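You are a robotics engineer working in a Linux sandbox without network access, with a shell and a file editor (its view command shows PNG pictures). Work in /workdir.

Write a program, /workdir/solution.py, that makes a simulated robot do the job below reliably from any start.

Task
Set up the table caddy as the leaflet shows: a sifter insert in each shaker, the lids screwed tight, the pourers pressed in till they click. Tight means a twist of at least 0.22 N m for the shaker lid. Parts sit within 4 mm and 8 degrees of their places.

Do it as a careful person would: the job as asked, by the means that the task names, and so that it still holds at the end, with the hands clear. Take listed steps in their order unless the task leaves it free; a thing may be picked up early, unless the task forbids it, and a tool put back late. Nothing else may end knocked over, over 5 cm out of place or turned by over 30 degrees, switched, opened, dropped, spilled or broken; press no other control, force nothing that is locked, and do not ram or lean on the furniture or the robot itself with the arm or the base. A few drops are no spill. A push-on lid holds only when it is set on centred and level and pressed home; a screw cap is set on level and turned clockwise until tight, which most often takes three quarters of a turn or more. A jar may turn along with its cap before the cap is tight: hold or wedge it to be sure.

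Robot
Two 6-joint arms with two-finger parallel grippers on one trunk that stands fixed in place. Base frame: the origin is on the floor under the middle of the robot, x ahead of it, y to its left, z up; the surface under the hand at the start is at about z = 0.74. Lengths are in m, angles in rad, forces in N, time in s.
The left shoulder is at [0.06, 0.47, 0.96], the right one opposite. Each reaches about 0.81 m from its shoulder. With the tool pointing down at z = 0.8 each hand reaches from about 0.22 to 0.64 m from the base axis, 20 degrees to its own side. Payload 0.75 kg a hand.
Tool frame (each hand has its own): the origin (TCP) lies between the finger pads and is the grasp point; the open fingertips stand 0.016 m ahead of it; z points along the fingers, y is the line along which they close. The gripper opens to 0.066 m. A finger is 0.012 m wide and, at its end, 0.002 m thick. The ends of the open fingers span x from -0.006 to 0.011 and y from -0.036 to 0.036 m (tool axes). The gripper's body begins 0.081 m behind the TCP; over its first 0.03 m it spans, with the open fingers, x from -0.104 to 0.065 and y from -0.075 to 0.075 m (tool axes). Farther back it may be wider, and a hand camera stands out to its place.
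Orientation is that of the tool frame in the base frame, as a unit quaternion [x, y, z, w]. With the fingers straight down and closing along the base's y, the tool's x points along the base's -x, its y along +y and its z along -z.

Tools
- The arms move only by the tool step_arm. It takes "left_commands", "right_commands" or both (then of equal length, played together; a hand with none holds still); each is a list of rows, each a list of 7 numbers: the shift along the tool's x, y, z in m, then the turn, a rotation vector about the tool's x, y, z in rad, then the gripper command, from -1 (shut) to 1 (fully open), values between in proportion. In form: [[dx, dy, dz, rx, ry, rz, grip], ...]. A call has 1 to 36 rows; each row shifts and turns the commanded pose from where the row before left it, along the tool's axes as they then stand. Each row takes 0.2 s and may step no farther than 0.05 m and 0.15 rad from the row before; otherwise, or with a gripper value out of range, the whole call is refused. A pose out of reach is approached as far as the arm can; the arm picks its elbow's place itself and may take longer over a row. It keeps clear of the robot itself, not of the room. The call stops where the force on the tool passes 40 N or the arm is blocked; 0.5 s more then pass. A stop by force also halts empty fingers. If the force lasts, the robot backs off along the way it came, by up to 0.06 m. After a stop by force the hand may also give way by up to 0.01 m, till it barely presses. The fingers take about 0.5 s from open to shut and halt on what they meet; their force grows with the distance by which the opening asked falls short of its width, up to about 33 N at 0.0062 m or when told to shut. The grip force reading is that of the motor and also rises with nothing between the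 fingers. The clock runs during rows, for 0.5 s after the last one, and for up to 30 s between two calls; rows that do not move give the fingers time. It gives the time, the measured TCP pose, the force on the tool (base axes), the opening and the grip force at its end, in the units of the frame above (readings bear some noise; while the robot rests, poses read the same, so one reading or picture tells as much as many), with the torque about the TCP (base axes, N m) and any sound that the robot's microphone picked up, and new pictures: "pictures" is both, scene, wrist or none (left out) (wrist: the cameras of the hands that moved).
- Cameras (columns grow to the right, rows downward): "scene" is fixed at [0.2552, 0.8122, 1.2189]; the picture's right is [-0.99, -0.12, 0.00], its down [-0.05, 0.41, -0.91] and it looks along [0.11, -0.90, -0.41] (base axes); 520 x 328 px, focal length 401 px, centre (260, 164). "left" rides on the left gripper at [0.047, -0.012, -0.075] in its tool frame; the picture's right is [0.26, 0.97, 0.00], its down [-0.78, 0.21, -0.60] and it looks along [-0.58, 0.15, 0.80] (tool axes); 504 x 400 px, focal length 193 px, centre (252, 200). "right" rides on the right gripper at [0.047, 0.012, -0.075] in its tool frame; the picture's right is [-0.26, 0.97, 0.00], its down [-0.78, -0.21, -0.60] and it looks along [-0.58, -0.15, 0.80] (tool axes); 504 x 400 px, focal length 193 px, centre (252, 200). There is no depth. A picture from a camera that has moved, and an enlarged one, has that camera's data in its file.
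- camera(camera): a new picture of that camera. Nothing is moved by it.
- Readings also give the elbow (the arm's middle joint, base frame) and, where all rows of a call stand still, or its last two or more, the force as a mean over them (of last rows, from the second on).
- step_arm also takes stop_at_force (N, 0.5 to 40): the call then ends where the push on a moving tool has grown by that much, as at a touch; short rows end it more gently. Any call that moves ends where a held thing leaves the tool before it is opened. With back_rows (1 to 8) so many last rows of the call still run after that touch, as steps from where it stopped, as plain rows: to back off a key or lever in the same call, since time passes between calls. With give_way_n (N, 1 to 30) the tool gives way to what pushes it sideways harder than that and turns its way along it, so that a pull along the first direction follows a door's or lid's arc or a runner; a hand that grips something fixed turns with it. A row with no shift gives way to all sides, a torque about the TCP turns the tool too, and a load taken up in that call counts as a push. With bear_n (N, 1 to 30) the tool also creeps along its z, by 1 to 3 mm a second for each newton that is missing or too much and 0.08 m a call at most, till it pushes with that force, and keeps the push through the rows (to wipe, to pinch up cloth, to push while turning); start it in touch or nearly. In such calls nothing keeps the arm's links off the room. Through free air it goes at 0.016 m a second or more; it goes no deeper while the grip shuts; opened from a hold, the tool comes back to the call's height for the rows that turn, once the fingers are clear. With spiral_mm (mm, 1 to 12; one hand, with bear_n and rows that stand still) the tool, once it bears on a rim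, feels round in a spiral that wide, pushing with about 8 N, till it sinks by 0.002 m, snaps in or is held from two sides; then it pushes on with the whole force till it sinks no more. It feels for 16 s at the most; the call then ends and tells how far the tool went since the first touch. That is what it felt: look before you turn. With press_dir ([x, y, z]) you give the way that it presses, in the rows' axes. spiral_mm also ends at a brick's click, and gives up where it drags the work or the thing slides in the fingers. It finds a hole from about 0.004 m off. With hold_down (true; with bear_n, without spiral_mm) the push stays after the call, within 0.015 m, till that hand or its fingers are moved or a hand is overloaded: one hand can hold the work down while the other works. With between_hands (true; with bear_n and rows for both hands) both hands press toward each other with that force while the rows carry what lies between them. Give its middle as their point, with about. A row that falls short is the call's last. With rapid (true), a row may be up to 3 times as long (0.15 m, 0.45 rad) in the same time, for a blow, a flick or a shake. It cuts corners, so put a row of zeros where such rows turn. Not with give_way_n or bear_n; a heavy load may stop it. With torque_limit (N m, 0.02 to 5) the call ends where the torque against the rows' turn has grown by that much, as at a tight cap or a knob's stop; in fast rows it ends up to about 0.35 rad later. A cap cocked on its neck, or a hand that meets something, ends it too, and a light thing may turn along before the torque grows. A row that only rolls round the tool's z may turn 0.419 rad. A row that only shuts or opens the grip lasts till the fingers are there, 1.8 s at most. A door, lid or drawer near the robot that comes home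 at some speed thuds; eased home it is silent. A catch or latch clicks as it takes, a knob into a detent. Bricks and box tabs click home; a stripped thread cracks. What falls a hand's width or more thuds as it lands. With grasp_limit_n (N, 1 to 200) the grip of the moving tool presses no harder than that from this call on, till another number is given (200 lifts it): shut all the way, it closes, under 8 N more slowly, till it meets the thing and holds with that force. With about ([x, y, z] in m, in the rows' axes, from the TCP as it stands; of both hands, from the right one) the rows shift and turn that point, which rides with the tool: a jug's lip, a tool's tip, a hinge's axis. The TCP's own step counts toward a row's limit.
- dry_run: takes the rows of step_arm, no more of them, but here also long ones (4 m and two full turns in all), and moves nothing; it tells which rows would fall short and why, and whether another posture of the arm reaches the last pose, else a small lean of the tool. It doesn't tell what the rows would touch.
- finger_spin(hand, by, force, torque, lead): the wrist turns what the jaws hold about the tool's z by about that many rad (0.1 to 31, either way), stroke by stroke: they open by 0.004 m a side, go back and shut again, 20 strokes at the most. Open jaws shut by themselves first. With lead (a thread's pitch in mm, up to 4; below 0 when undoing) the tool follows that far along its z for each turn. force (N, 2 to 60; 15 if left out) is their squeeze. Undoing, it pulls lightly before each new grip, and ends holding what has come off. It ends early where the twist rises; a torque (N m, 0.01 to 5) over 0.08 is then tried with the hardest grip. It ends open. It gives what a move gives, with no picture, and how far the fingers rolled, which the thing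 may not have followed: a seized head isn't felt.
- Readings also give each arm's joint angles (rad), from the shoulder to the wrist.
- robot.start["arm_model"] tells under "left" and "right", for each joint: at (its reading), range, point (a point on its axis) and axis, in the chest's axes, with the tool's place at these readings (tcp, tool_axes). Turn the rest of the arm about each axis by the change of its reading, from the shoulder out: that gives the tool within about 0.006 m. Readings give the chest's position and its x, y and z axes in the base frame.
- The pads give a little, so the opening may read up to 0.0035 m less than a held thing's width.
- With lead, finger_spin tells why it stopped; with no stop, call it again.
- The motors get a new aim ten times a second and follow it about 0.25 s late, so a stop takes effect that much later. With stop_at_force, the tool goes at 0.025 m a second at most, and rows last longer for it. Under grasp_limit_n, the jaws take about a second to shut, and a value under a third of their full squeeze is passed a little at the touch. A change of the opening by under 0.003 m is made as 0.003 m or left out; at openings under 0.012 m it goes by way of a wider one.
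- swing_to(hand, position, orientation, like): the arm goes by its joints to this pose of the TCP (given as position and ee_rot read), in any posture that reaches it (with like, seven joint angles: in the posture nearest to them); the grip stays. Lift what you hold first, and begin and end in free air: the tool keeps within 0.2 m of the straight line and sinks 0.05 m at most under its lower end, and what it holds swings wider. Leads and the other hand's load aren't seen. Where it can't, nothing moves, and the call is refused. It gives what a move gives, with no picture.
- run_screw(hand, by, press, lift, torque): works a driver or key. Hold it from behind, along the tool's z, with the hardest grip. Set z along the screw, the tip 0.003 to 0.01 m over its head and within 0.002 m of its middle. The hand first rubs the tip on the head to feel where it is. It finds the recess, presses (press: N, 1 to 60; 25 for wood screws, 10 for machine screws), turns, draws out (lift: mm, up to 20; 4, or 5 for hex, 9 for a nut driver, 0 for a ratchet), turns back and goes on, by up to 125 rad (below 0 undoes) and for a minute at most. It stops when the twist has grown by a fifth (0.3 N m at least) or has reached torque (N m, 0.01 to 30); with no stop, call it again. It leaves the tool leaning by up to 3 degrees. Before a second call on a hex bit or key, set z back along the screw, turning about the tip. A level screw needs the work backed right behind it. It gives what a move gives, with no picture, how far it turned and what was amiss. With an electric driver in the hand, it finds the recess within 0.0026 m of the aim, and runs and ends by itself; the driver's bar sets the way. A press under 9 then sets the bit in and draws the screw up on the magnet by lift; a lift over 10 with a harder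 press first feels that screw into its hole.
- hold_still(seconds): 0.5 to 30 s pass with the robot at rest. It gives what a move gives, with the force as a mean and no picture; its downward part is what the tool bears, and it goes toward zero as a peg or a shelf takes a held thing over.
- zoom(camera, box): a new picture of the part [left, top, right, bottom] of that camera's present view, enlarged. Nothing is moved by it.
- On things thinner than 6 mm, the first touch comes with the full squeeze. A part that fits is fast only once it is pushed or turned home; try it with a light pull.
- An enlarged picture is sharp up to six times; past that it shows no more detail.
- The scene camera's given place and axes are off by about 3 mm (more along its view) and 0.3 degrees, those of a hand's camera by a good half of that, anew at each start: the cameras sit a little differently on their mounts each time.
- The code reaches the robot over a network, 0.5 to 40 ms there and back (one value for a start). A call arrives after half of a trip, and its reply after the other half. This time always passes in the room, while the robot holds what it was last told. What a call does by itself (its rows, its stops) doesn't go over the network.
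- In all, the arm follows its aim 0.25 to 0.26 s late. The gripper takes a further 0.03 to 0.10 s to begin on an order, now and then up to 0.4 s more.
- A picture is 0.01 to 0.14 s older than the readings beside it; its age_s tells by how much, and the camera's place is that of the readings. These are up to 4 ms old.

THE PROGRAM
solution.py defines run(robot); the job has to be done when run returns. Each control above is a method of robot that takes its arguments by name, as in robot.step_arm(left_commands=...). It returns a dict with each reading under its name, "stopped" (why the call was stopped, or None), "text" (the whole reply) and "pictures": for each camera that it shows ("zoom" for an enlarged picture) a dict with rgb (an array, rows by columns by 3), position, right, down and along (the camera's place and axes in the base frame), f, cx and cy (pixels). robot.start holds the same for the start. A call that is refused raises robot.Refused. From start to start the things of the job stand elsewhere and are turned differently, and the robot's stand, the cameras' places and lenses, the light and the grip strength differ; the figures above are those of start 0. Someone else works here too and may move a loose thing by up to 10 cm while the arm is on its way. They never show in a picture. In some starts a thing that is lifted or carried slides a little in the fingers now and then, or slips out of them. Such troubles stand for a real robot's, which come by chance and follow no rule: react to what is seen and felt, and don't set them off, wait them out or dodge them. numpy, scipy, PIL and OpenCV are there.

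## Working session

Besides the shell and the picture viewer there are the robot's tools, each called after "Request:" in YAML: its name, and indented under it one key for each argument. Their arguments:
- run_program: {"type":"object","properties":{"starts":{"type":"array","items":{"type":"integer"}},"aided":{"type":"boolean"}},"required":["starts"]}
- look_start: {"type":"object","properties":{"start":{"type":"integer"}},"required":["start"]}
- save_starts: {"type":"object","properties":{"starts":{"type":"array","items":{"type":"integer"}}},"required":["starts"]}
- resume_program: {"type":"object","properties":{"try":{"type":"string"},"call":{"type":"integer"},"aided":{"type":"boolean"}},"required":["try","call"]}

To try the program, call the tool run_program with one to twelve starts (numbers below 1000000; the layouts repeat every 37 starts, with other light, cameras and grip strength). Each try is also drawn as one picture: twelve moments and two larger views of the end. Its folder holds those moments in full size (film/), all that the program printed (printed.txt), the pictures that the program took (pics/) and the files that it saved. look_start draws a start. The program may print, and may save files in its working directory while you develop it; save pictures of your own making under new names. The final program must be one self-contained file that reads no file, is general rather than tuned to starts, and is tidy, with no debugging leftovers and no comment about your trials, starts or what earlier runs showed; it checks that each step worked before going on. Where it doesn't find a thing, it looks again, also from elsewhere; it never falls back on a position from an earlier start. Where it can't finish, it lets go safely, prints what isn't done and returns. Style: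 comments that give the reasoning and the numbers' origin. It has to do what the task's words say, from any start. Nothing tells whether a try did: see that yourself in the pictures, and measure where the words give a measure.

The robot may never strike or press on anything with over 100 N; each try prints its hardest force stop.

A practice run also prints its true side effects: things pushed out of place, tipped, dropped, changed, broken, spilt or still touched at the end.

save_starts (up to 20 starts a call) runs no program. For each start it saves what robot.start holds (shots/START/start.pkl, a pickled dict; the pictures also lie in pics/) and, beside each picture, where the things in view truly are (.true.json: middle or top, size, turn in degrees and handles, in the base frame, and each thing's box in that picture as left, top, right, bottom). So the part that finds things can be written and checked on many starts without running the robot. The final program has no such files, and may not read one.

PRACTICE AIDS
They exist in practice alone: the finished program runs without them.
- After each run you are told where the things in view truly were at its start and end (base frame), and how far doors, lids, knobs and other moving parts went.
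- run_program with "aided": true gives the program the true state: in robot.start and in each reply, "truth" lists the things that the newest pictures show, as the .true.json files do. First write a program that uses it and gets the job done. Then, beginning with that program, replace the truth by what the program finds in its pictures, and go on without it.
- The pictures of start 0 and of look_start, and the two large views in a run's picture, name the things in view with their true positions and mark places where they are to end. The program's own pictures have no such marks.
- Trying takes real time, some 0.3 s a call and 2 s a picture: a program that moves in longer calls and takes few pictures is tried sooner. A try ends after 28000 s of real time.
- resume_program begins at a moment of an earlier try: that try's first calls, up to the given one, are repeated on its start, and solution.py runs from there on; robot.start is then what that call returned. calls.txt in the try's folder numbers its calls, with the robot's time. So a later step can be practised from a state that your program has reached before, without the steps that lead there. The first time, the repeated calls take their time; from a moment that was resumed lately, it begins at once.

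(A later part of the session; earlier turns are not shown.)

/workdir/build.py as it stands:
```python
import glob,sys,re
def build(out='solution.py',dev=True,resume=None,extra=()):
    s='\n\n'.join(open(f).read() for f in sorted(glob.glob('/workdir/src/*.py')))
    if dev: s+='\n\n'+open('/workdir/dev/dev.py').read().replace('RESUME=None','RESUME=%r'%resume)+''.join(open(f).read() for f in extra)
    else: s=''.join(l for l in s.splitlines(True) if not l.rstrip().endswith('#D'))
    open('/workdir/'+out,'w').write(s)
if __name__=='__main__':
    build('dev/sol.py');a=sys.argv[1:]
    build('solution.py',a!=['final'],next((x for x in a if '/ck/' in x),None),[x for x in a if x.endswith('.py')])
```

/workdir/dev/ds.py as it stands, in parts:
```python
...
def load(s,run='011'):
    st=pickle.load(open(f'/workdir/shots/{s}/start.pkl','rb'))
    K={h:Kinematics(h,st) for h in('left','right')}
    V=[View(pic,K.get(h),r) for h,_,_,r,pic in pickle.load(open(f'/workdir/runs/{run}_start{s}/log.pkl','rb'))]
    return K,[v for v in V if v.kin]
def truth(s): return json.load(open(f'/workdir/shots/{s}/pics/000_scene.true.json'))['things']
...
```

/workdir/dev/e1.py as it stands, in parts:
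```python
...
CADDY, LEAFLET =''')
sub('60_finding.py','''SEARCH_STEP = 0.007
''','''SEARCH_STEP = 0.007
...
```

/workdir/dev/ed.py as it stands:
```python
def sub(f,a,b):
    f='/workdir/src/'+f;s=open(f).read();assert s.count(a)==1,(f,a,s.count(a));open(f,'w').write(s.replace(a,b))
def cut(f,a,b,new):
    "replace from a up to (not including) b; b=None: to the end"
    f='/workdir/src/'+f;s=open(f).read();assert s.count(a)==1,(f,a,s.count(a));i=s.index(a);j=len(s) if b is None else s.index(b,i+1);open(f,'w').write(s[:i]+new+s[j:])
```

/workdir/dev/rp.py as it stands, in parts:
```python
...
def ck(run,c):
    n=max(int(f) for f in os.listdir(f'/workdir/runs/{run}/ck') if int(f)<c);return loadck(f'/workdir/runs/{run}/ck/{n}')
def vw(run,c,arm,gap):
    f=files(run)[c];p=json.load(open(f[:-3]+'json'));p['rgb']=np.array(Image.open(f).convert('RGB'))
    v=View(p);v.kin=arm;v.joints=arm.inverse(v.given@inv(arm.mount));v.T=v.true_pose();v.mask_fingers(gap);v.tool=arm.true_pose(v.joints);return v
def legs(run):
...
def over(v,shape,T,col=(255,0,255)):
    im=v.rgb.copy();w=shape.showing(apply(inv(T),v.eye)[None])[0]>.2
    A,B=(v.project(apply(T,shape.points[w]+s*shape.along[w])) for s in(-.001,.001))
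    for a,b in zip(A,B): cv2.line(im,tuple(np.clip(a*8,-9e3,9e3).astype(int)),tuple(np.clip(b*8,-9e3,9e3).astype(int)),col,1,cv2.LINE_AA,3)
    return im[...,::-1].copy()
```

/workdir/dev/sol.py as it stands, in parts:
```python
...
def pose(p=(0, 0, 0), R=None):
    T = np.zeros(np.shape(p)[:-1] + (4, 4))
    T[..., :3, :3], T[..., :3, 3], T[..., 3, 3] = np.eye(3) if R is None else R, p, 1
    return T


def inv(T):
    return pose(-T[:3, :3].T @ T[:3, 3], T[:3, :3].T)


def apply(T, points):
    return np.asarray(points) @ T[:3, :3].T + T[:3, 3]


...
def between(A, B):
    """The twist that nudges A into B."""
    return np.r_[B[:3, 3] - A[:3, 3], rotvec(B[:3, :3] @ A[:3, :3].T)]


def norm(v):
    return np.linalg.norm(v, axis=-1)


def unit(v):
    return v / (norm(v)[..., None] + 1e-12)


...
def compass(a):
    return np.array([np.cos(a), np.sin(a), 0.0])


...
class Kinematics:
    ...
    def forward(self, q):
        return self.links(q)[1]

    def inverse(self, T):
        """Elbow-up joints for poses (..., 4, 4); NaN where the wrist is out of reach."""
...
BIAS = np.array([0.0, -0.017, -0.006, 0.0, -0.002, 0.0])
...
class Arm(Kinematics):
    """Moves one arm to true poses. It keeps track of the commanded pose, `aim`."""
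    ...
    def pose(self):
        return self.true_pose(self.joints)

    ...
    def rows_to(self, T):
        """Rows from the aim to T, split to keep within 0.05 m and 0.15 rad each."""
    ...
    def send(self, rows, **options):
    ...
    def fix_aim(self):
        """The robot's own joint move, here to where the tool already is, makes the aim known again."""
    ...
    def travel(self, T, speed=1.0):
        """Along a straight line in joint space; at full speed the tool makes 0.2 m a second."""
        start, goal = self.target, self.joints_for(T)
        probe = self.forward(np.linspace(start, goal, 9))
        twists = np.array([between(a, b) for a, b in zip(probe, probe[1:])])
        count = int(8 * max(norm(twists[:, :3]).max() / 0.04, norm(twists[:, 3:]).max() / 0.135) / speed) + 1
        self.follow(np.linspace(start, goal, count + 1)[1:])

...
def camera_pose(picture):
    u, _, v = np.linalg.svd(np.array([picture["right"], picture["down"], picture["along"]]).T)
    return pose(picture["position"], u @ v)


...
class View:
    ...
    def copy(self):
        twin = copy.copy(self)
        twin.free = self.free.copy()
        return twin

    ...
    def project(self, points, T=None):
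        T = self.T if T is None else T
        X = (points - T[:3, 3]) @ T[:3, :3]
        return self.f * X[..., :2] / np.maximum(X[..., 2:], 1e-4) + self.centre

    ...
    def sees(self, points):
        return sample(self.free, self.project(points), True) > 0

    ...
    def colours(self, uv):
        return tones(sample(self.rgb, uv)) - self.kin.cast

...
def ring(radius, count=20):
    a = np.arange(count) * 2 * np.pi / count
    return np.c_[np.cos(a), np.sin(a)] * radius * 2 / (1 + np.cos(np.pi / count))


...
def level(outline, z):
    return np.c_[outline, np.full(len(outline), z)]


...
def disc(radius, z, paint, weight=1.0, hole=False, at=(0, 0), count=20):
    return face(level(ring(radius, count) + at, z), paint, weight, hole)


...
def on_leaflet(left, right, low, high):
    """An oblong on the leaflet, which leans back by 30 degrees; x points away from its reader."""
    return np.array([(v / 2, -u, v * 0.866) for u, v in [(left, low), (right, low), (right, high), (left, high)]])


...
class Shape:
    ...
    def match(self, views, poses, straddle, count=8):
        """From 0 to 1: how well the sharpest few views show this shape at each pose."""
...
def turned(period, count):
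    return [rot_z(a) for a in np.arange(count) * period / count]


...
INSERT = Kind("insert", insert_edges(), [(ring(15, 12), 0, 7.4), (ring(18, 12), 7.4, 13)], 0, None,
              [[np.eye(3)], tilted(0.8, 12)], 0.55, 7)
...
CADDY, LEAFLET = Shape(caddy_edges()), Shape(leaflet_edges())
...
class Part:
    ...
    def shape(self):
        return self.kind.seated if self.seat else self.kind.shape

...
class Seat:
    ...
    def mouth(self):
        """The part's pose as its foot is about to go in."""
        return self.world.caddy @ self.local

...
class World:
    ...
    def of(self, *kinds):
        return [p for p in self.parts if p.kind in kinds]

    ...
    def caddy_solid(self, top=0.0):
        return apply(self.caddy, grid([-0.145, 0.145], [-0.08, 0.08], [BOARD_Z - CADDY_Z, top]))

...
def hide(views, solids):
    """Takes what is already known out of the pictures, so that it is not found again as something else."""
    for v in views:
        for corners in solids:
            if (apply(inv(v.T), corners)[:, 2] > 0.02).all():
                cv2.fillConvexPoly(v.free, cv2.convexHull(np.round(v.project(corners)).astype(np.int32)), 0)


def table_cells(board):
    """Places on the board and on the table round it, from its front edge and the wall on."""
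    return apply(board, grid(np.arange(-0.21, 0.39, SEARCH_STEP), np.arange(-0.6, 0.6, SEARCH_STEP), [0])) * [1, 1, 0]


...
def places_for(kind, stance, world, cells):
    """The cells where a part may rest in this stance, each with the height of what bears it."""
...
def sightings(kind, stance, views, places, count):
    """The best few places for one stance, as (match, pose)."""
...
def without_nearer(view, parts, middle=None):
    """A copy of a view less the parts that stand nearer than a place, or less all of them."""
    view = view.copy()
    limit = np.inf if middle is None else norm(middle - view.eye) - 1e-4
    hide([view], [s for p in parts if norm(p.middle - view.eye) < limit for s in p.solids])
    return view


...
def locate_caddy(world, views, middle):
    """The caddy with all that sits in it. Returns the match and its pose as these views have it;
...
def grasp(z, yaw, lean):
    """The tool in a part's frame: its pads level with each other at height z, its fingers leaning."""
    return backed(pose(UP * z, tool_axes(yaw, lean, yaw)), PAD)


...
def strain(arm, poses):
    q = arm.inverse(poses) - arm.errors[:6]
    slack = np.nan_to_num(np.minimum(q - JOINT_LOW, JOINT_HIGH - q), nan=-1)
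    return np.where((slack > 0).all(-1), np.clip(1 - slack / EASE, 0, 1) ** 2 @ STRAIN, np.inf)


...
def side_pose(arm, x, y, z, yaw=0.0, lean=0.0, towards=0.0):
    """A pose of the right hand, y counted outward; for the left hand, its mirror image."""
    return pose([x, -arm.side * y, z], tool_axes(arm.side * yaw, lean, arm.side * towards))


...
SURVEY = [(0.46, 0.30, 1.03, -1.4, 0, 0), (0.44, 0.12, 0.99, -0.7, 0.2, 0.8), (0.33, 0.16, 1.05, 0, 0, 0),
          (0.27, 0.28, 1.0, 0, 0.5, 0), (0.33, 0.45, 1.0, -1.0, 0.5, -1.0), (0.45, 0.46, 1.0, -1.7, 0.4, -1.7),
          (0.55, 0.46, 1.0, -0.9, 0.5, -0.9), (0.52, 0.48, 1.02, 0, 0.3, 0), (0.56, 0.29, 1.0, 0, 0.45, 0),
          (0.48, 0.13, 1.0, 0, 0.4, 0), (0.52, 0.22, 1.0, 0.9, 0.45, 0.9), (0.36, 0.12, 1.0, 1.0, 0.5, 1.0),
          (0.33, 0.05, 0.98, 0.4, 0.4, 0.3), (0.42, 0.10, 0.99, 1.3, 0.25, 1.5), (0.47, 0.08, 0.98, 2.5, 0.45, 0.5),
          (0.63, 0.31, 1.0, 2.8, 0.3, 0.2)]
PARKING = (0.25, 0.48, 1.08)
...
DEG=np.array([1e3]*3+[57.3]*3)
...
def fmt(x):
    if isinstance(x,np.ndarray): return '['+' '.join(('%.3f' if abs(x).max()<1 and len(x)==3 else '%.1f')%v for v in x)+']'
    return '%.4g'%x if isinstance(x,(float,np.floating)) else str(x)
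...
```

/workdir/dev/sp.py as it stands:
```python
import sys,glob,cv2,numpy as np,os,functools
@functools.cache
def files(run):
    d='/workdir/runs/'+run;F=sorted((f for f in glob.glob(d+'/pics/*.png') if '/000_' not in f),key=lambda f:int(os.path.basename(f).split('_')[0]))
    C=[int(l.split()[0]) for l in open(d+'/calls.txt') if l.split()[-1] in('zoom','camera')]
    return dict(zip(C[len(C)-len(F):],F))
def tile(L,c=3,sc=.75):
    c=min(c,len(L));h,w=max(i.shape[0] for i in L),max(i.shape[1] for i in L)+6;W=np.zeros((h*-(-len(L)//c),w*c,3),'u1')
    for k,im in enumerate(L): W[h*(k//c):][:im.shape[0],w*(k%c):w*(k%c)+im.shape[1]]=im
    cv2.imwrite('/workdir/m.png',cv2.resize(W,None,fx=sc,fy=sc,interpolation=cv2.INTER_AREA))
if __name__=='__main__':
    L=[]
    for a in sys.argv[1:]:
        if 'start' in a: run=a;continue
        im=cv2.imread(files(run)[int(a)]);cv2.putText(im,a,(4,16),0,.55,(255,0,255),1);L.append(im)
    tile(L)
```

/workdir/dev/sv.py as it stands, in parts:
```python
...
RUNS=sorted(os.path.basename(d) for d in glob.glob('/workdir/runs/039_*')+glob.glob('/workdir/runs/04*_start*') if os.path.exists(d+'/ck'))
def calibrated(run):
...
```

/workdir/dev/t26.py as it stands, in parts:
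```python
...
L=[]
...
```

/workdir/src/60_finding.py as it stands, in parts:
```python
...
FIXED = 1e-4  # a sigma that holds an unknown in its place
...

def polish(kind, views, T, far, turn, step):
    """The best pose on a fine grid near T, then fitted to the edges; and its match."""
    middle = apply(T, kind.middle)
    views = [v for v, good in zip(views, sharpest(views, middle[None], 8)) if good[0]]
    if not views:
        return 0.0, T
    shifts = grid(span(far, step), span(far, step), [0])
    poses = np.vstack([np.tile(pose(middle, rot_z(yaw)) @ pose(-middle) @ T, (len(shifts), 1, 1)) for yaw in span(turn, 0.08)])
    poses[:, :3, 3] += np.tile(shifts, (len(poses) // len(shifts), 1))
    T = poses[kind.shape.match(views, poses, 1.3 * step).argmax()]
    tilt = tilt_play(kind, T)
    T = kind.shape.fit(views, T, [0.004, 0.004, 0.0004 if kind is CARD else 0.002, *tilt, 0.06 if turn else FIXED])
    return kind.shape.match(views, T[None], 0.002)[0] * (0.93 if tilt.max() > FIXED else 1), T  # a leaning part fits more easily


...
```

View /workdir/m.png

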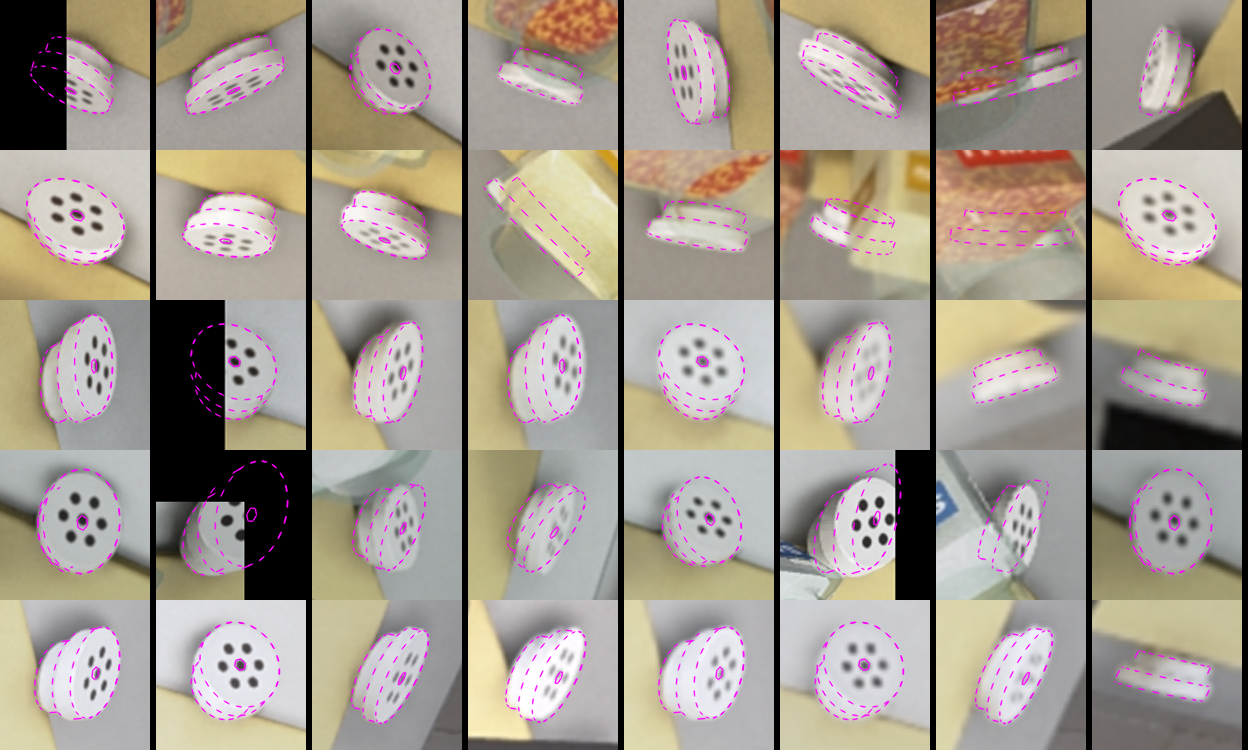

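```bash
cd /workdir/dev; export OMP_NUM_THREADS=1 OPENBLAS_NUM_THREADS=1
cat > t29.py <<'E'
from sv import *
H=Shape(sum((disc(2.4,12.5,"black",at=p,count=6) for p in [(0,0),*(8.3*compass(k*np.pi/3)[:2] for k in range(6))]),[]))
TT=[];FF=[]
for run in RUNS[::1]:
    job,V,W=calibrated(run);TR=truth(int(run[-3:])%37);off=np.r_[W.caddy[:2,3]-TR[0]['centre'][:2],0]
    V=[v.copy() for v in V];hide(V,[W.caddy_solid(),apply(W.leaflet, on_leaflet(-212, 212, 0, 303) / 1000)]+[s for p in job.world.parts if p.kind is not INSERT and not p.seat for s in p.solids])
    cells=table_cells(W.board);tr=np.array([x['centre']+off for x in TR if 'insert' in x['name']]);out={}
    for st in INSERT.stances:
        for m,T in sightings(INSERT,st,V,places_for(INSERT,st,W,cells),7):
            h=H.match(V,T@np.array([pose(R=R) for R in turned(np.pi/3,6)]),.002).max();d=norm(tr-apply(T,INSERT.middle))
            if d.min()<.01: out[d.argmin()]=max(out.get(d.argmin(),(0,0)),(m,h))
            elif d.min()>.03: FF.append((m,h))
    TT+=out.values();print(run[-3:],len(tr),len(out),end='; ',flush=True)
TT=np.array(TT);FF=np.array(FF);print();print(TT[np.argsort(TT.sum(1))[:12]].T);print(FF[np.argsort(-FF.sum(1))[:12]].T);print(np.median(TT,0))
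E
time python3 t29.py
```

```text
111 4 4; 112 4 4; 113 4 4; 114 4 4; 115 4 4; 116 4 4; 117 4 4; 118 4 4; 119 4 4; 120 4 4; 121 4 4; 122 4 4; 123 4 4; 124 4 4; 125 4 4; 126 4 4; 127 4 4; 128 4 4; 129 4 4; 130 4 4; 131 4 4; 132 4 4; 133 4 4; 134 4 4; 
[[0.422 0.528 0.467 0.555 0.631 0.524 0.489 0.534 0.571 0.721 0.667 0.663]
 [0.243 0.401 0.577 0.549 0.497 0.626 0.675 0.686 0.721 0.584 0.664 0.676]]
[[0.484 0.46  0.487 0.419 0.381 0.519 0.464 0.398 0.345 0.411 0.41  0.34 ]
 [0.464 0.43  0.387 0.442 0.429 0.291 0.33  0.363 0.408 0.328 0.322 0.356]]
[0.815 0.802]
real	1m15.512s
user	1m7.581s
sys	0m7.569s
```

```bash
cd /workdir/dev; export OMP_NUM_THREADS=1 OPENBLAS_NUM_THREADS=1
python3 - <<'E'
from ed import *
sub('60_finding.py','''def polish(''','''def shows_holes(views, T):
    """From 0 to 1: how plainly an insert's seven holes show, each darker than the face round it."""
    holes = level(np.vstack([[0, 0], ring(8, 6)]), 12.6) / 1000
    face = level(np.vstack([ring(4.2, 6), ring(8, 12)[1::2], ring(14, 6)]), 12.6) / 1000
    best = 0.0
    for v, R in itertools.product(views, turned(np.pi / 3, 6)):
        if unit(apply(inv(T), v.eye))[2] > 0.4 and v.sees(apply(T, face)).all():
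            dark, light = (v.colours(v.project(apply(T, points @ R)))[:, 2] for points in (holes, face))
            best = max(best, np.sort(light)[3] - dark.max())
    return min(best / 0.1, 1)


def polish(''')
E
sed -i 's/h=H.match.*\.max();d=/h=shows_holes(best(V,apply(T,INSERT.middle)),T);d=/; s/RUNS\[::1\]/RUNS[4:]/; s/FF\[np.argsort(-FF.sum(1))/FF[np.argsort(-FF@[1,.2])/;s/TT\[np.argsort(TT.sum(1))/TT[np.argsort(TT@[1,.2])/' t29.py; python3 t29.py | tail -5
```

```text
[[0.422 0.528 0.489 0.467 0.524 0.534 0.555 0.583 0.631 0.663 0.667 0.674]
 [0.    0.    0.609 1.    1.    1.    1.    1.    1.    1.    1.    1.   ]]
[[0.519 0.491 0.487 0.484 0.464 0.46  0.452 0.444 0.436 0.427 0.411 0.41 ]
 [0.    0.    0.    0.    0.    0.    0.    0.    0.    0.    0.    0.   ]]
[0.815 1.   ]
```

```bash
cd /workdir/dev; export OMP_NUM_THREADS=1 OPENBLAS_NUM_THREADS=1
python3 - <<'E'
from ed import *
sub('60_finding.py','''    return kind.shape.match(views, T[None], 0.002)[0] * (0.93 if tilt.max() > FIXED else 1), T  # a leaning part fits more easily
''','''    match = kind.shape.match(views, T[None], 0.002)[0] * (0.93 if tilt.max() > FIXED else 1)  # a leaning part fits more easily
    return match + (0.2 * shows_holes(views, T) if kind is INSERT else 0), T  # white on the table has a faint outline
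''')
E
cd ../runs; L(){ awk -v a=$2 -v b=$3 '$1>=a&&$1<=b' 040_start$1/log.txt | grep -v ' way \| ck ' | cut -c1-140; }; echo 127; L 127 920 985; echo 126; L 126 1050 1135; echo 124;  L 124 1120 1190
```

```text
127
922 1238 confirm olive oil 0.4248 [-0.7 1.0 -0.5 -0.0 0.0 -0.3]
925 1240 confirm olive oil 0.417 [-1.5 -1.0 2.2 -0.0 0.0 -2.8]
927 1243 at [5.4 1.7 3.4 -0.3 1.0 0.4]
929 1245 grip 0.0449 0.045 [-3.6 0.4 -4.6 0.0 0.8 -0.3]
934 1252 held 0.6079 [-0.0 -1.6 2.0 0.7 0.9 0.0] 0.0449
936 1254 caddy 0.5274 [-5.5 3.3 1.3 0.2 0.3 3.8]
938 1256  dip [1.6 0.2 3.1 0.1 -0.5 0.0] 0.4113
940 1259  up [2.8 -1.9 1.1]
941 1260  in [3.9 1.7 0.9] [-11.8, -11.3, 16.7]
942 1262  wiggle [10.5 1.0 1.7]
946 1266 held 0.5773 [2.7 0.8 -3.5 -0.2 2.1 0.4] 0.0447
948 1267 caddy 0.4008 [-15.2 10.8 1.4 -0.6 -0.1 3.2]
950 1269  dip [1.2 0.3 4.8 -0.2 -0.4 0.2] -0.1126
952 1272  up [3.1 -2.0 4.8]
953 1273  in [4.0 2.8 4.3] [-12.7, -10.8, 18.8]
954 1275  wiggle [15.2 6.1 5.9]
958 1279 held 0.5863 [2.4 0.1 -2.9 -0.3 1.3 -0.0] 0.0446
960 1280 caddy 0.2474 [-34.0 13.1 0.7 0.0 0.2 3.1]
960 1280 caddy wide 0.3474 [-34.0 13.1 0.7 0.0 0.2 3.1]
962 1283  dip [2.0 1.1 8.6 0.2 -0.9 0.2] 2.101
964 1286  up [4.8 3.2 8.7]
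965 1287  in [6.1 4.5 8.4] [-11.7, -11.3, 20.7]
966 1289  wiggle [10.7 8.9 8.0]
966 1289 TROUBLE the olive oil does not go in
971 1294 held 0.5057 [2.9 0.1 -2.0 0.5 2.1 -0.0] 0.0445
973 1296 !! step_arm stopped in row 3 (right hand): the force on the tool passed its limit at 44 N (the readings are from after the stop); t
973 1296 down [13.3 11.3 34.2 2.7 -3.3 -0.1]
979 1301 confirm olive oil 0.1917 [5.6 7.2 -0.0 0.0 -0.0 -2.3]
979 1301 TROUBLE the olive oil has moved
126
1052 1383 caddy 0.5094 [1.2 -2.7 1.5 0.3 0.4 0.2]
1058 1387 SEATED card card 0.7093 [0.1 2.9 -0.2 -0.6 0.6 -1.2]
1058 1387 LEG vinegar right 0.8753 0.045 0.073 -0.45 [0.282 -0.311 0.816] vinegar [0.501 -0.057 0.762]
1061 1390 confirm vinegar 0.5913 [-0.2 0.1 -1.6 -0.0 -0.0 -1.2]
1064 1393 confirm vinegar 0.6088 [0.0 0.0 -0.3 -0.0 0.0 -0.2]
1066 1395 at [-0.3 0.1 -0.3 -0.2 -0.4 0.2]
1068 1398 grip 0.0446 0.045 [0.0 -0.0 -0.2 0.4 -0.2 -0.2]
1074 1407 held 0.4324 [14.5 -0.6 4.0 0.7 10.0 -0.4] 0.0446
1076 1408 caddy 0.5553 [1.0 -3.2 -2.0 -0.5 0.7 -0.3]
1078 1411  dip [0.6 0.1 2.8 0.1 -0.4 0.0] -2.554
1080 1413  up [1.3 1.8 -0.1]
1081 1414  in [6.7 -0.7 -3.2] [-10.9, -12.4, 7.1]
1082 1416  wiggle [8.9 -1.7 -2.7]
1086 1420 held 0.2275 [0.9 -0.3 -1.9 0.1 -0.1 0.3] 0.0446
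1088 1421 caddy 0.5123 [-1.9 -8.2 0.8 -1.8 -0.5 -0.4]
1090 1424  dip [-0.7 -1.5 2.5 -0.7 0.0 0.3] 0.7292
1092 1426  up [1.5 0.4 2.2]
1093 1427  in [4.8 1.1 1.2] [-10.2, -11.1, 12.0]
1094 1430  wiggle [9.2 0.2 1.6]
1098 1433 held 0.357 [1.5 0.6 2.3 -0.1 0.8 0.3] 0.0446
1100 1434 caddy 0.3111 [-1.5 -6.9 2.6 -0.5 -0.5 0.1]
1100 1434 caddy wide 0.4111 [-1.5 -6.9 2.6 -0.5 -0.5 0.1]
1102 1438  dip [1.1 -2.2 -2.5 -0.5 0.1 -0.0] 6.99
1104 1440  up [4.1 -1.7 -2.2]
1105 1441  in [3.3 2.5 -3.1] [-5.2, -6.4, 9.4]
1106 1444  wiggle [8.4 -1.8 -2.6]
1106 1444 TROUBLE the vinegar does not go in
1113 1454 held 0.2711 [-0.0 -0.1 -0.0 -0.1 -0.3 0.2] 0.0446
1115 1457 down [-1.9 1.0 -1.0 0.3 0.2 0.3]
1121 1461 confirm vinegar 0.3364 [-3.2 5.1 -0.3 -0.0 0.0 2.0]
124
1120 1443  in [1.1 4.6 -1.5] [-10.5, -14.4, 5.7]
1121 1445  wiggle [0.1 5.7 -1.5]
1125 1448 held 0.3662 [-0.2 -0.0 -0.5 -0.0 -0.0 -0.0] 0.0232
1127 1449 caddy 0.5754 [2.6 4.5 -0.0 0.1 0.3 0.2]
1129 1452  dip [0.3 1.8 0.8 0.3 -0.2 0.1] 3.301
1131 1454  up [-0.0 2.8 -0.4]
1132 1455  in [0.8 5.3 0.1] [-9.3, -12.7, 7.1]
1133 1458  wiggle [-5.6 9.9 -11.4]
1134 1459  in [-3.3 7.3 -12.7] [-11.5, -14.7, 3.6]
1138 1464 LEG pourer left 2.479 0.0242 0.024 0.6 [0.556 0.068 0.902] olive oil [0.556 0.068 0.866]
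1142 1474 confirm pourer 0.1794 [5.0 -7.7 0.7 0.0 0.0 -2.7]
1145 1476 confirm pourer 0.1616 [-1.5 -6.9 0.2 -0.0 -0.0 -1.6]
1147 1479 at [0.3 -2.2 2.3 0.2 0.1 -0.1]
1149 1480 grip 0.0226 0.0242 [2.4 -2.3 -1.7 -0.2 -0.1 -0.0]
1151 1483 !! step_arm stopped in row 1 (left hand): the held thing left the tool; the commanded pose is now the measured one None
1151 1483 TROUBLE stopped in row 1 (left hand): the held thing left the tool; the commanded pose is now the measured one
```

```bash
cd /workdir/runs; L(){ awk -v a=$2 -v b=$3 '$1>=a&&$1<=b' 040_start$1/log.txt | grep -v ' way \| ck ' | cut -c1-140; }; L 127 900 921;  L 124 1030 1119; cd ../dev; python3 sp.py 040_start127 922 925 934 936 040_start126 1074 1076 1086 1088 1098
```

```text
900 1212  dip [3.4 1.6 5.8 0.5 -0.3 -0.4] -1.017
902 1214  dip [-4.3 1.3 -4.6 -0.5 0.3 0.1] 0.779
903 1215  dip [-4.0 2.1 -3.1 -0.3 0.5 -0.3] 0.2921
905 1219  up [-4.4 3.2 -8.9]
906 1220  in [0.8 -0.7 -15.1] [-11.8, -12.2, 0.9]
907 1222  in [0.5 1.0 -21.1] [2.4, 1.5, 4.8]
913 1227 caddy 0.5345 [3.7 -10.5 0.7 0.6 0.6 2.0]
919 1232 SEATED card card 0.2635 [-0.1 0.1 -2.6 3.0 -2.6 -0.1]
919 1232 LEG olive oil right 0.04 0.045 0.073 0.3 [0.587 -0.420 0.817] olive oil [0.475 -0.140 0.762]
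1031 1353 held 0.3979 [1.2 0.7 0.1 -0.1 -0.0 0.0] 0.0232
1033 1354 caddy 0.5776 [0.1 0.4 0.7 0.3 -0.2 0.5]
1035 1356  dip [-0.8 1.0 0.6 -0.2 0.1 0.1] 0.4906
1037 1359  up [-0.4 -1.5 -9.9]
1038 1360  in [0.6 0.5 -13.8] [-1.7, 0.2, 4.4]
1039 1361  in [0.3 0.6 -13.9] [-1.7, -0.4, 4.7]
1040 1362  press 4 [1.1 1.5 3.4 0.6 -0.4 -0.3] None
1041 1362 !! step_arm None snap
1041 1362  press 10 [0.2 1.3 2.3 0.4 -0.1 -0.3] snap
1042 1363  press 16 [0.3 1.3 2.1 0.3 -0.1 -0.1] None
1048 1368 caddy 0.5665 [-0.3 -1.0 1.7 -0.0 -0.2 -0.0]
1050 1369 SEATED pourer chilli oil 0.614 [-1.1 -2.0 1.8 1.5 0.2 2.6]
1050 1369 LEG pourer right 1.912 0.0242 0.024 0.45 [0.426 -0.230 0.790] vinegar [0.552 -0.076 0.866]
1053 1372 confirm pourer 0.6784 [-1.7 -1.8 0.9 -0.0 0.0 2.2]
1056 1375 confirm pourer 0.7091 [0.0 0.1 -0.4 -0.0 0.0 1.8]
1058 1377 at [0.1 0.3 0.6 -0.3 0.2 0.0]
1060 1379 grip 0.0155 0.0242 [0.7 0.7 -0.5 -0.2 -0.1 0.0]
1065 1384 held 0.4223 [0.0 0.0 0.2 0.9 0.6 0.9] 0.0232
1067 1385 caddy 0.5038 [-0.9 0.1 -0.2 0.6 -0.2 -0.2]
1069 1388  dip [-0.1 -0.4 1.9 0.0 -0.0 0.0] 1.443
1071 1390  up [-0.4 -1.3 -8.8]
1072 1391  in [0.3 0.7 -12.7] [7.1, 3.5, 5.7]
1073 1392  in [0.8 1.7 -12.4] [2.9, 0.7, 9.0]
1074 1393  press 4 [1.1 2.0 4.9 0.7 -0.4 -0.3] None
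1075 1394 !! step_arm None snap
1075 1394  press 10 [0.4 1.3 3.8 0.5 -0.4 -0.2] snap
1076 1394  press 16 [0.4 1.2 3.7 0.5 -0.4 -0.2] None
1082 1399 caddy 0.5174 [-0.4 -0.3 0.5 0.0 -0.2 0.0]
1084 1400 SEATED pourer vinegar 0.6645 [-1.0 -2.0 3.0 -0.6 -0.1 -1.8]
1084 1400 LEG pourer right 11.44 0.0242 0.024 0.9 [0.426 -0.370 0.790] olive oil [0.552 0.066 0.866]
1088 1408 confirm pourer 0.525 [-2.3 2.8 0.1 -0.0 -0.0 -0.6]
1091 1410 confirm pourer 0.5828 [1.1 -2.5 -2.0 -0.0 0.0 -1.6]
1093 1412 at [0.6 1.2 -1.2 -0.0 0.0 0.2]
1095 1414 grip 0.022 0.0242 [0.1 0.6 -0.1 0.1 -0.1 -0.2]
1101 1423 held 0.4816 [-0.1 -0.3 -0.8 -0.0 -0.1 0.0] 0.0232
1103 1424 caddy 0.6142 [1.6 -0.4 0.9 -0.3 -0.2 -0.3]
1105 1426  dip [0.5 -0.0 -1.3 -0.4 0.2 -0.4] 0.9945
1107 1429  up [0.6 1.4 -2.5]
1108 1430  in [2.9 1.8 -2.1] [-8.8, -13.9, 6.0]
1109 1432  wiggle [2.1 4.1 -2.2]
1113 1436 held 0.409 [0.2 0.1 -0.4 -0.2 -0.1 -0.2] 0.0232
1115 1437 caddy 0.5745 [0.8 2.7 0.7 -0.1 -0.0 -0.2]
1117 1439  dip [0.6 0.8 -1.0 -0.1 0.1 -0.2] 1.968
1119 1442  up [0.0 3.0 -1.6]
```

View /workdir/m.png

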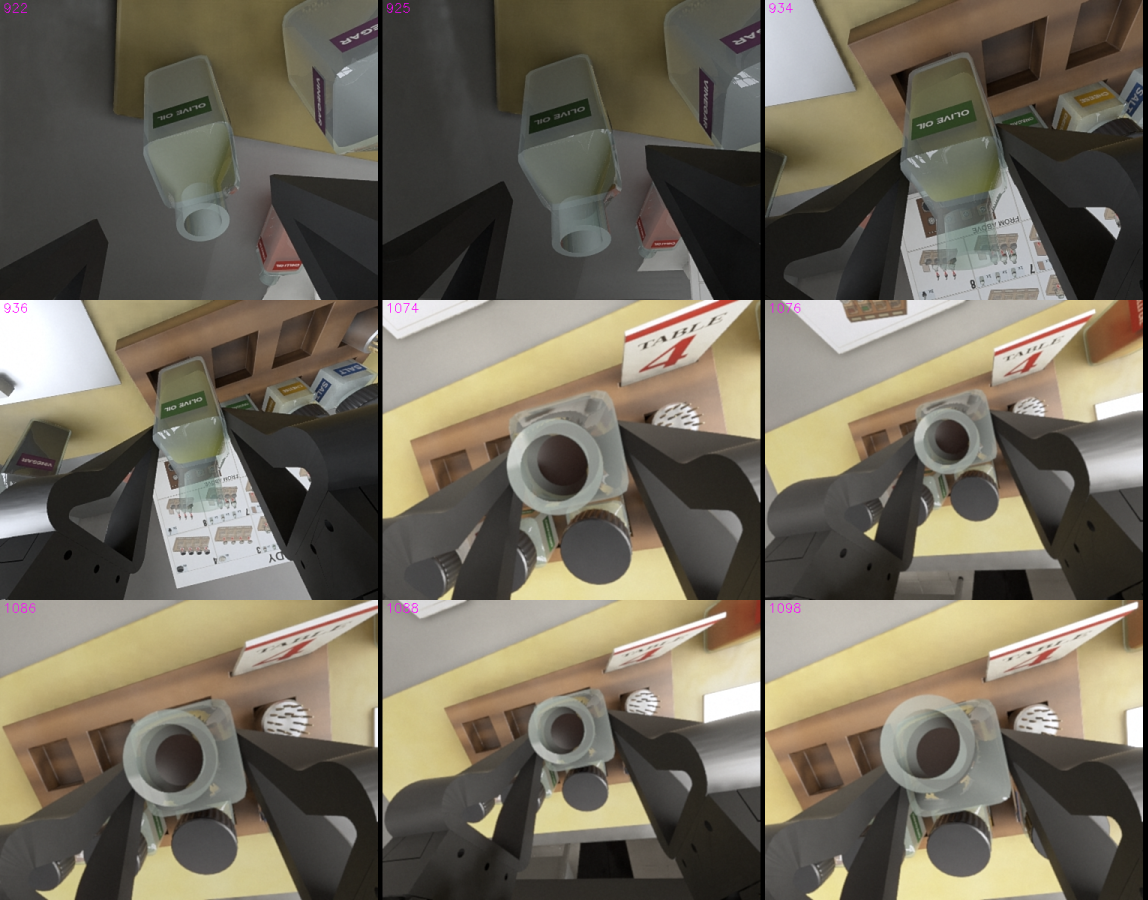

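```bash
cd /workdir/dev; export OMP_NUM_THREADS=1 OPENBLAS_NUM_THREADS=1; grep ' caddy ' ../runs/040_start127/log.txt | cut -c1-70 | tail -14;  awk '$1>=865&&$1<=905' ../runs/040_start127/log.txt | grep -v ' way \| ck ' | cut -c1-140
cat > t30.py <<'E'
from hd import *
run=sys.argv[1];L=[]
for c in map(int,sys.argv[2:]):
    leg=[l for l in legs(run) if l['c']<c][-1];job=ck(run,leg['c']+1);W=job.world;arm=[a for a in job.arms if a.name==leg['arm']][0]
    v=vw(run,c,arm,leg['w']);P=min(W.of(leg['kind']),key=lambda p:norm(p.middle-leg['p']))
    P.pose=v.tool@inv(grasp(leg['z'],0,leg['lean']))
    seat=[s for st in W.steps for s in st if s.kind is leg['kind'] and s.name==leg['seat']][0]
    m,cad=locate_caddy(W,[v],seat.mouth[:3,3]);print(c,m,fmt(between(W.caddy,cad)*DEG))
    u=without_nearer(v,W.parts);v.rgb=np.where(u.free[...,None]>0,v.rgb,v.rgb//2)
    v.rgb=over(v,CADDY,W.first_caddy,(0,255,0))[...,::-1].copy();L.append(over(v,CADDY,cad))
tile(L,2,1.2)
E
python3 t30.py 040_start127 897 936
```

```text
678 863 caddy 0.6865 [-0.8 -0.7 1.4 0.0 -0.4 0.2]
731 969 caddy 0.6125 [-0.5 -0.1 1.4 -0.0 -0.3 -0.1]
752 998 caddy 0.5362 [0.5 1.2 1.5 -0.6 -0.3 -0.1]
764 1012 caddy 0.6147 [-0.5 0.4 0.6 -0.2 -0.6 -0.0]
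770 1023 caddy 0.6098 [-1.4 -0.2 0.6 0.2 -0.0 -0.1]
815 1120 caddy 0.564 [-0.2 0.1 0.9 0.2 -0.3 0.1]
837 1144 caddy 0.7184 [0.0 -0.6 1.0 -0.2 -0.4 -0.2]
849 1158 caddy 0.6452 [1.0 -1.5 1.6 -0.6 -0.2 0.1]
876 1186 caddy 0.626 [2.9 -3.1 1.3 0.0 0.5 0.6]
913 1227 caddy 0.5345 [3.7 -10.5 0.7 0.6 0.6 2.0]
936 1254 caddy 0.5274 [-5.5 3.3 1.3 0.2 0.3 3.8]
948 1267 caddy 0.4008 [-15.2 10.8 1.4 -0.6 -0.1 3.2]
960 1280 caddy 0.2474 [-34.0 13.1 0.7 0.0 0.2 3.1]
960 1280 caddy wide 0.3474 [-34.0 13.1 0.7 0.0 0.2 3.1]
865 1174 confirm card 0.6446 [-0.0 0.0 -0.1 0.0 -0.0 -0.0]
867 1176 at [-1.6 -0.8 -0.2 0.4 0.2 0.1]
869 1178 grip 0.0008 0.002 [0.2 1.5 0.0 -0.1 -0.1 -0.2]
874 1184 held 0.5655 [-0.5 -0.1 0.3 0.6 -0.1 0.6] 0.0008
876 1186 caddy 0.626 [2.9 -3.1 1.3 0.0 0.5 0.6]
878 1188  dip [2.1 1.7 2.4 0.3 -0.3 0.2] -3.033
879 1189  dip [4.1 1.3 6.2 0.8 0.2 -0.8] -4.852
881 1191  dip [4.8 -0.6 2.2 0.3 0.3 -0.9] -3.68
882 1192  dip [5.5 -0.5 6.2 0.5 0.2 -1.0] -4.622
884 1194  dip [3.1 -0.3 2.2 -0.0 0.3 -0.7] -4.176
885 1196  dip [4.0 0.3 6.2 0.6 0.2 -0.9] -5.656
887 1198  dip [6.7 -0.4 2.0 0.6 0.3 -1.2] -4.422
888 1199  dip [6.9 -0.1 5.9 0.8 0.3 -1.4] -5.018
890 1201  dip [0.2 1.7 2.1 -0.1 0.4 -0.3] -2.747
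891 1202  dip [1.8 2.2 6.1 0.5 0.4 -0.9] -4.834
893 1204  dip [3.8 1.3 1.9 0.5 0.5 -0.9] -3.542
894 1205  dip [3.9 1.8 5.8 0.7 0.3 -1.0] -3.979
896 1208  dip [-0.2 2.5 2.1 0.2 -0.7 0.2] -2.103
897 1208  dip [1.7 2.2 5.9 0.7 -0.1 -0.8] -3.687
899 1211  dip [3.3 1.5 1.9 0.3 -0.2 -0.4] -0.6734
900 1212  dip [3.4 1.6 5.8 0.5 -0.3 -0.4] -1.017
902 1214  dip [-4.3 1.3 -4.6 -0.5 0.3 0.1] 0.779
903 1215  dip [-4.0 2.1 -3.1 -0.3 0.5 -0.3] 0.2921
905 1219  up [-4.4 3.2 -8.9]Traceback (most recent call last):
  File "/workdir/dev/t30.py", line 5, in <module>
    v=vw(run,c,arm,leg['w']);P=min(W.of(leg['kind']),key=lambda p:norm(p.middle-leg['p']))
  File "/workdir/dev/rp.py", line 7, in vw
    f=files(run)[c];p=json.load(open(f[:-3]+'json'));p['rgb']=np.array(Image.open(f).convert('RGB'))
      ~~~~~~~~~~^^^
KeyError: 897
```

```bash
cd /workdir/dev; export OMP_NUM_THREADS=1 OPENBLAS_NUM_THREADS=1
cat > t31.py <<'E'
from sv import *
import sv
A=[]
for run in RUNS:
    job=ck(run,260);F=files(run);C=[c for c in F if c<=164][::3]
    for i,a in enumerate(job.arms):
        a.errors=0*a.errors
        tq=np.array([a.inverse(side_pose(a,x,y+0.03*a.side*(y>0.2),z,*r)) for x,y,z,*r in SURVEY])
        mq=np.array([a.inverse(camera_pose(json.load(open(F[c][:-3]+'json')))@inv(a.mount)) for c in C[16*i:][:16]])
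        w=np.sign(np.diff(tq,axis=0));r=(mq-tq)[1:]*1e3;o=[]
        for j in range(6):
            X=np.c_[np.ones(15),w[:,j]];b=np.linalg.lstsq(X,r[:,j],rcond=None)[0];o.append([*b,np.std(r[:,j]-X@b)])
        o=np.array(o);A.append(o)
        if run[-3:] in('127','126','124','129'): print(run[-3:],a.name[0],fmt(o[:,0]),fmt(o[:,1]),fmt(o[:,2]))
A=np.array(A);print('mean',A.mean(0).T,'\nstd',A.std(0).T)
E
python3 t31.py; head -c 600 ../runs/040_start127/calls.txt
```

```text
124 l [0.1 0.4 2.3 -0.8 -2.1 1.1] [1.5 1.1 1.3 -0.1 1.1 -0.8] [3.5 3.7 7.5 3.3 6.2 4.7]
124 r [-0.3 -4.2 2.2 1.6 0.4 -2.9] [2.1 3.3 -0.9 0.4 -2.0 -3.0] [4.2 4.8 5.3 3.5 3.9 5.4]
126 l [-0.3 0.5 2.4 -2.2 -3.0 1.9] [-0.1 2.2 0.8 0.0 -0.7 0.2] [3.8 3.9 5.0 2.5 3.8 3.2]
126 r [1.0 -1.6 0.3 -0.1 1.7 0.1] [1.6 2.3 -2.0 -0.7 -1.8 -1.5] [3.4 3.9 4.6 3.4 3.5 4.0]
127 l [-1.1 -0.3 1.0 0.5 -1.9 1.3] [0.7 4.1 -1.8 -0.8 -0.9 -0.8] [3.2 5.6 5.8 3.0 4.4 2.9]
127 r [0.7 -5.0 3.2 0.9 -0.0 -1.3] [2.1 0.8 -4.6 -1.0 -2.7 -2.2] [2.5 6.7 6.1 3.4 4.3 5.0]
129 l [-0.4 1.2 -1.7 -0.9 0.4 0.1] [0.8 4.1 2.3 -0.8 0.8 -1.1] [3.5 5.9 9.7 3.6 6.9 3.1]
129 r [1.0 -2.2 1.2 -0.9 -0.2 0.7] [2.9 1.2 -1.9 0.1 -1.2 -0.8] [3.2 4.9 4.9 3.0 4.5 4.9]
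mean [[-0.121 -1.705  1.706 -0.404 -0.922  0.037]
 [ 1.373  2.199 -1.394 -0.021 -0.735 -1.054]
 [ 3.063  5.256  6.516  3.213  4.674  3.724]] 
std [[1.34  1.342 2.236 1.032 1.822 1.485]
 [0.774 1.086 1.847 0.654 1.245 1.219]
 [0.676 1.09  2.278 0.524 1.307 0.895]]
1 0.8 s swing_to
2 3.1 s step_arm
3 3.9 s swing_to
4 6.6 s step_arm
5 7.7 s hold_still
6 7.7 s camera
7 7.8 s zoom
8 7.8 s zoom
9 9.6 s step_arm
10 10.6 s hold_still
11 10.6 s camera
12 10.7 s zoom
13 10.7 s zoom
14 12.5 s step_arm
15 13.5 s hold_still
16 13.6 s camera
17 13.6 s zoom
18 13.7 s zoom
19 15.2 s step_arm
20 16.2 s hold_still
21 16.3 s camera
22 16.3 s zoom
23 16.4 s zoom
24 18.5 s step_arm
25 19.6 s hold_still
26 19.6 s camera
27 19.6 s zoom
28 19.7 s zoom
29 21.4 s step_arm
30 22.5 s hold_still
31 22.5 s camera
32 22.6 s zoom
33 22.6 s zoom
34 24.6 s step_arm
35 25.6 s hold_still
```

```bash
cd /workdir; cat > dev/x5.py <<'E'

def run(robot):
    out=[]
    for name in('left','right'):
        a=Arm(robot,name);a.fix_aim()
        for P in[(0.33,0.2,0.92,0,0.1,0),(0.45,0.2,0.9,0.5,0.3,0.5),(0.42,-0.05,0.93,0.8,0.3,0.9),(0.6,0.35,0.92,0,0.5,0)]:
            T=side_pose(a,*P)
            if not np.isfinite(strain(a,T)): continue
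            a.travel(T);q0=a.target.copy();s=np.array([1,1,-1,1,1,1.]);last=0;R=[]
            for d in[-.04,0,.012,.024,.04,.028,.016,.004,-.008,-.02,-.04,-.02,0]:
                rows=[]
                for u in np.linspace(last,d,int(abs(d-last)/.007)+2)[1:]: rows+=a.rows_to(a.forward(q0+BIAS+s*u))
                a.send(rows);last=d;R.append(np.r_[d,(a.joints-q0-BIAS)*s])
            out.append((name,P,q0,np.array(R)))
        a.travel(side_pose(a,*PARKING))
    pickle.dump(out,open('hy.pkl','wb'))
E
python3 build.py dev/x5.py
```

```text
(no output)
```

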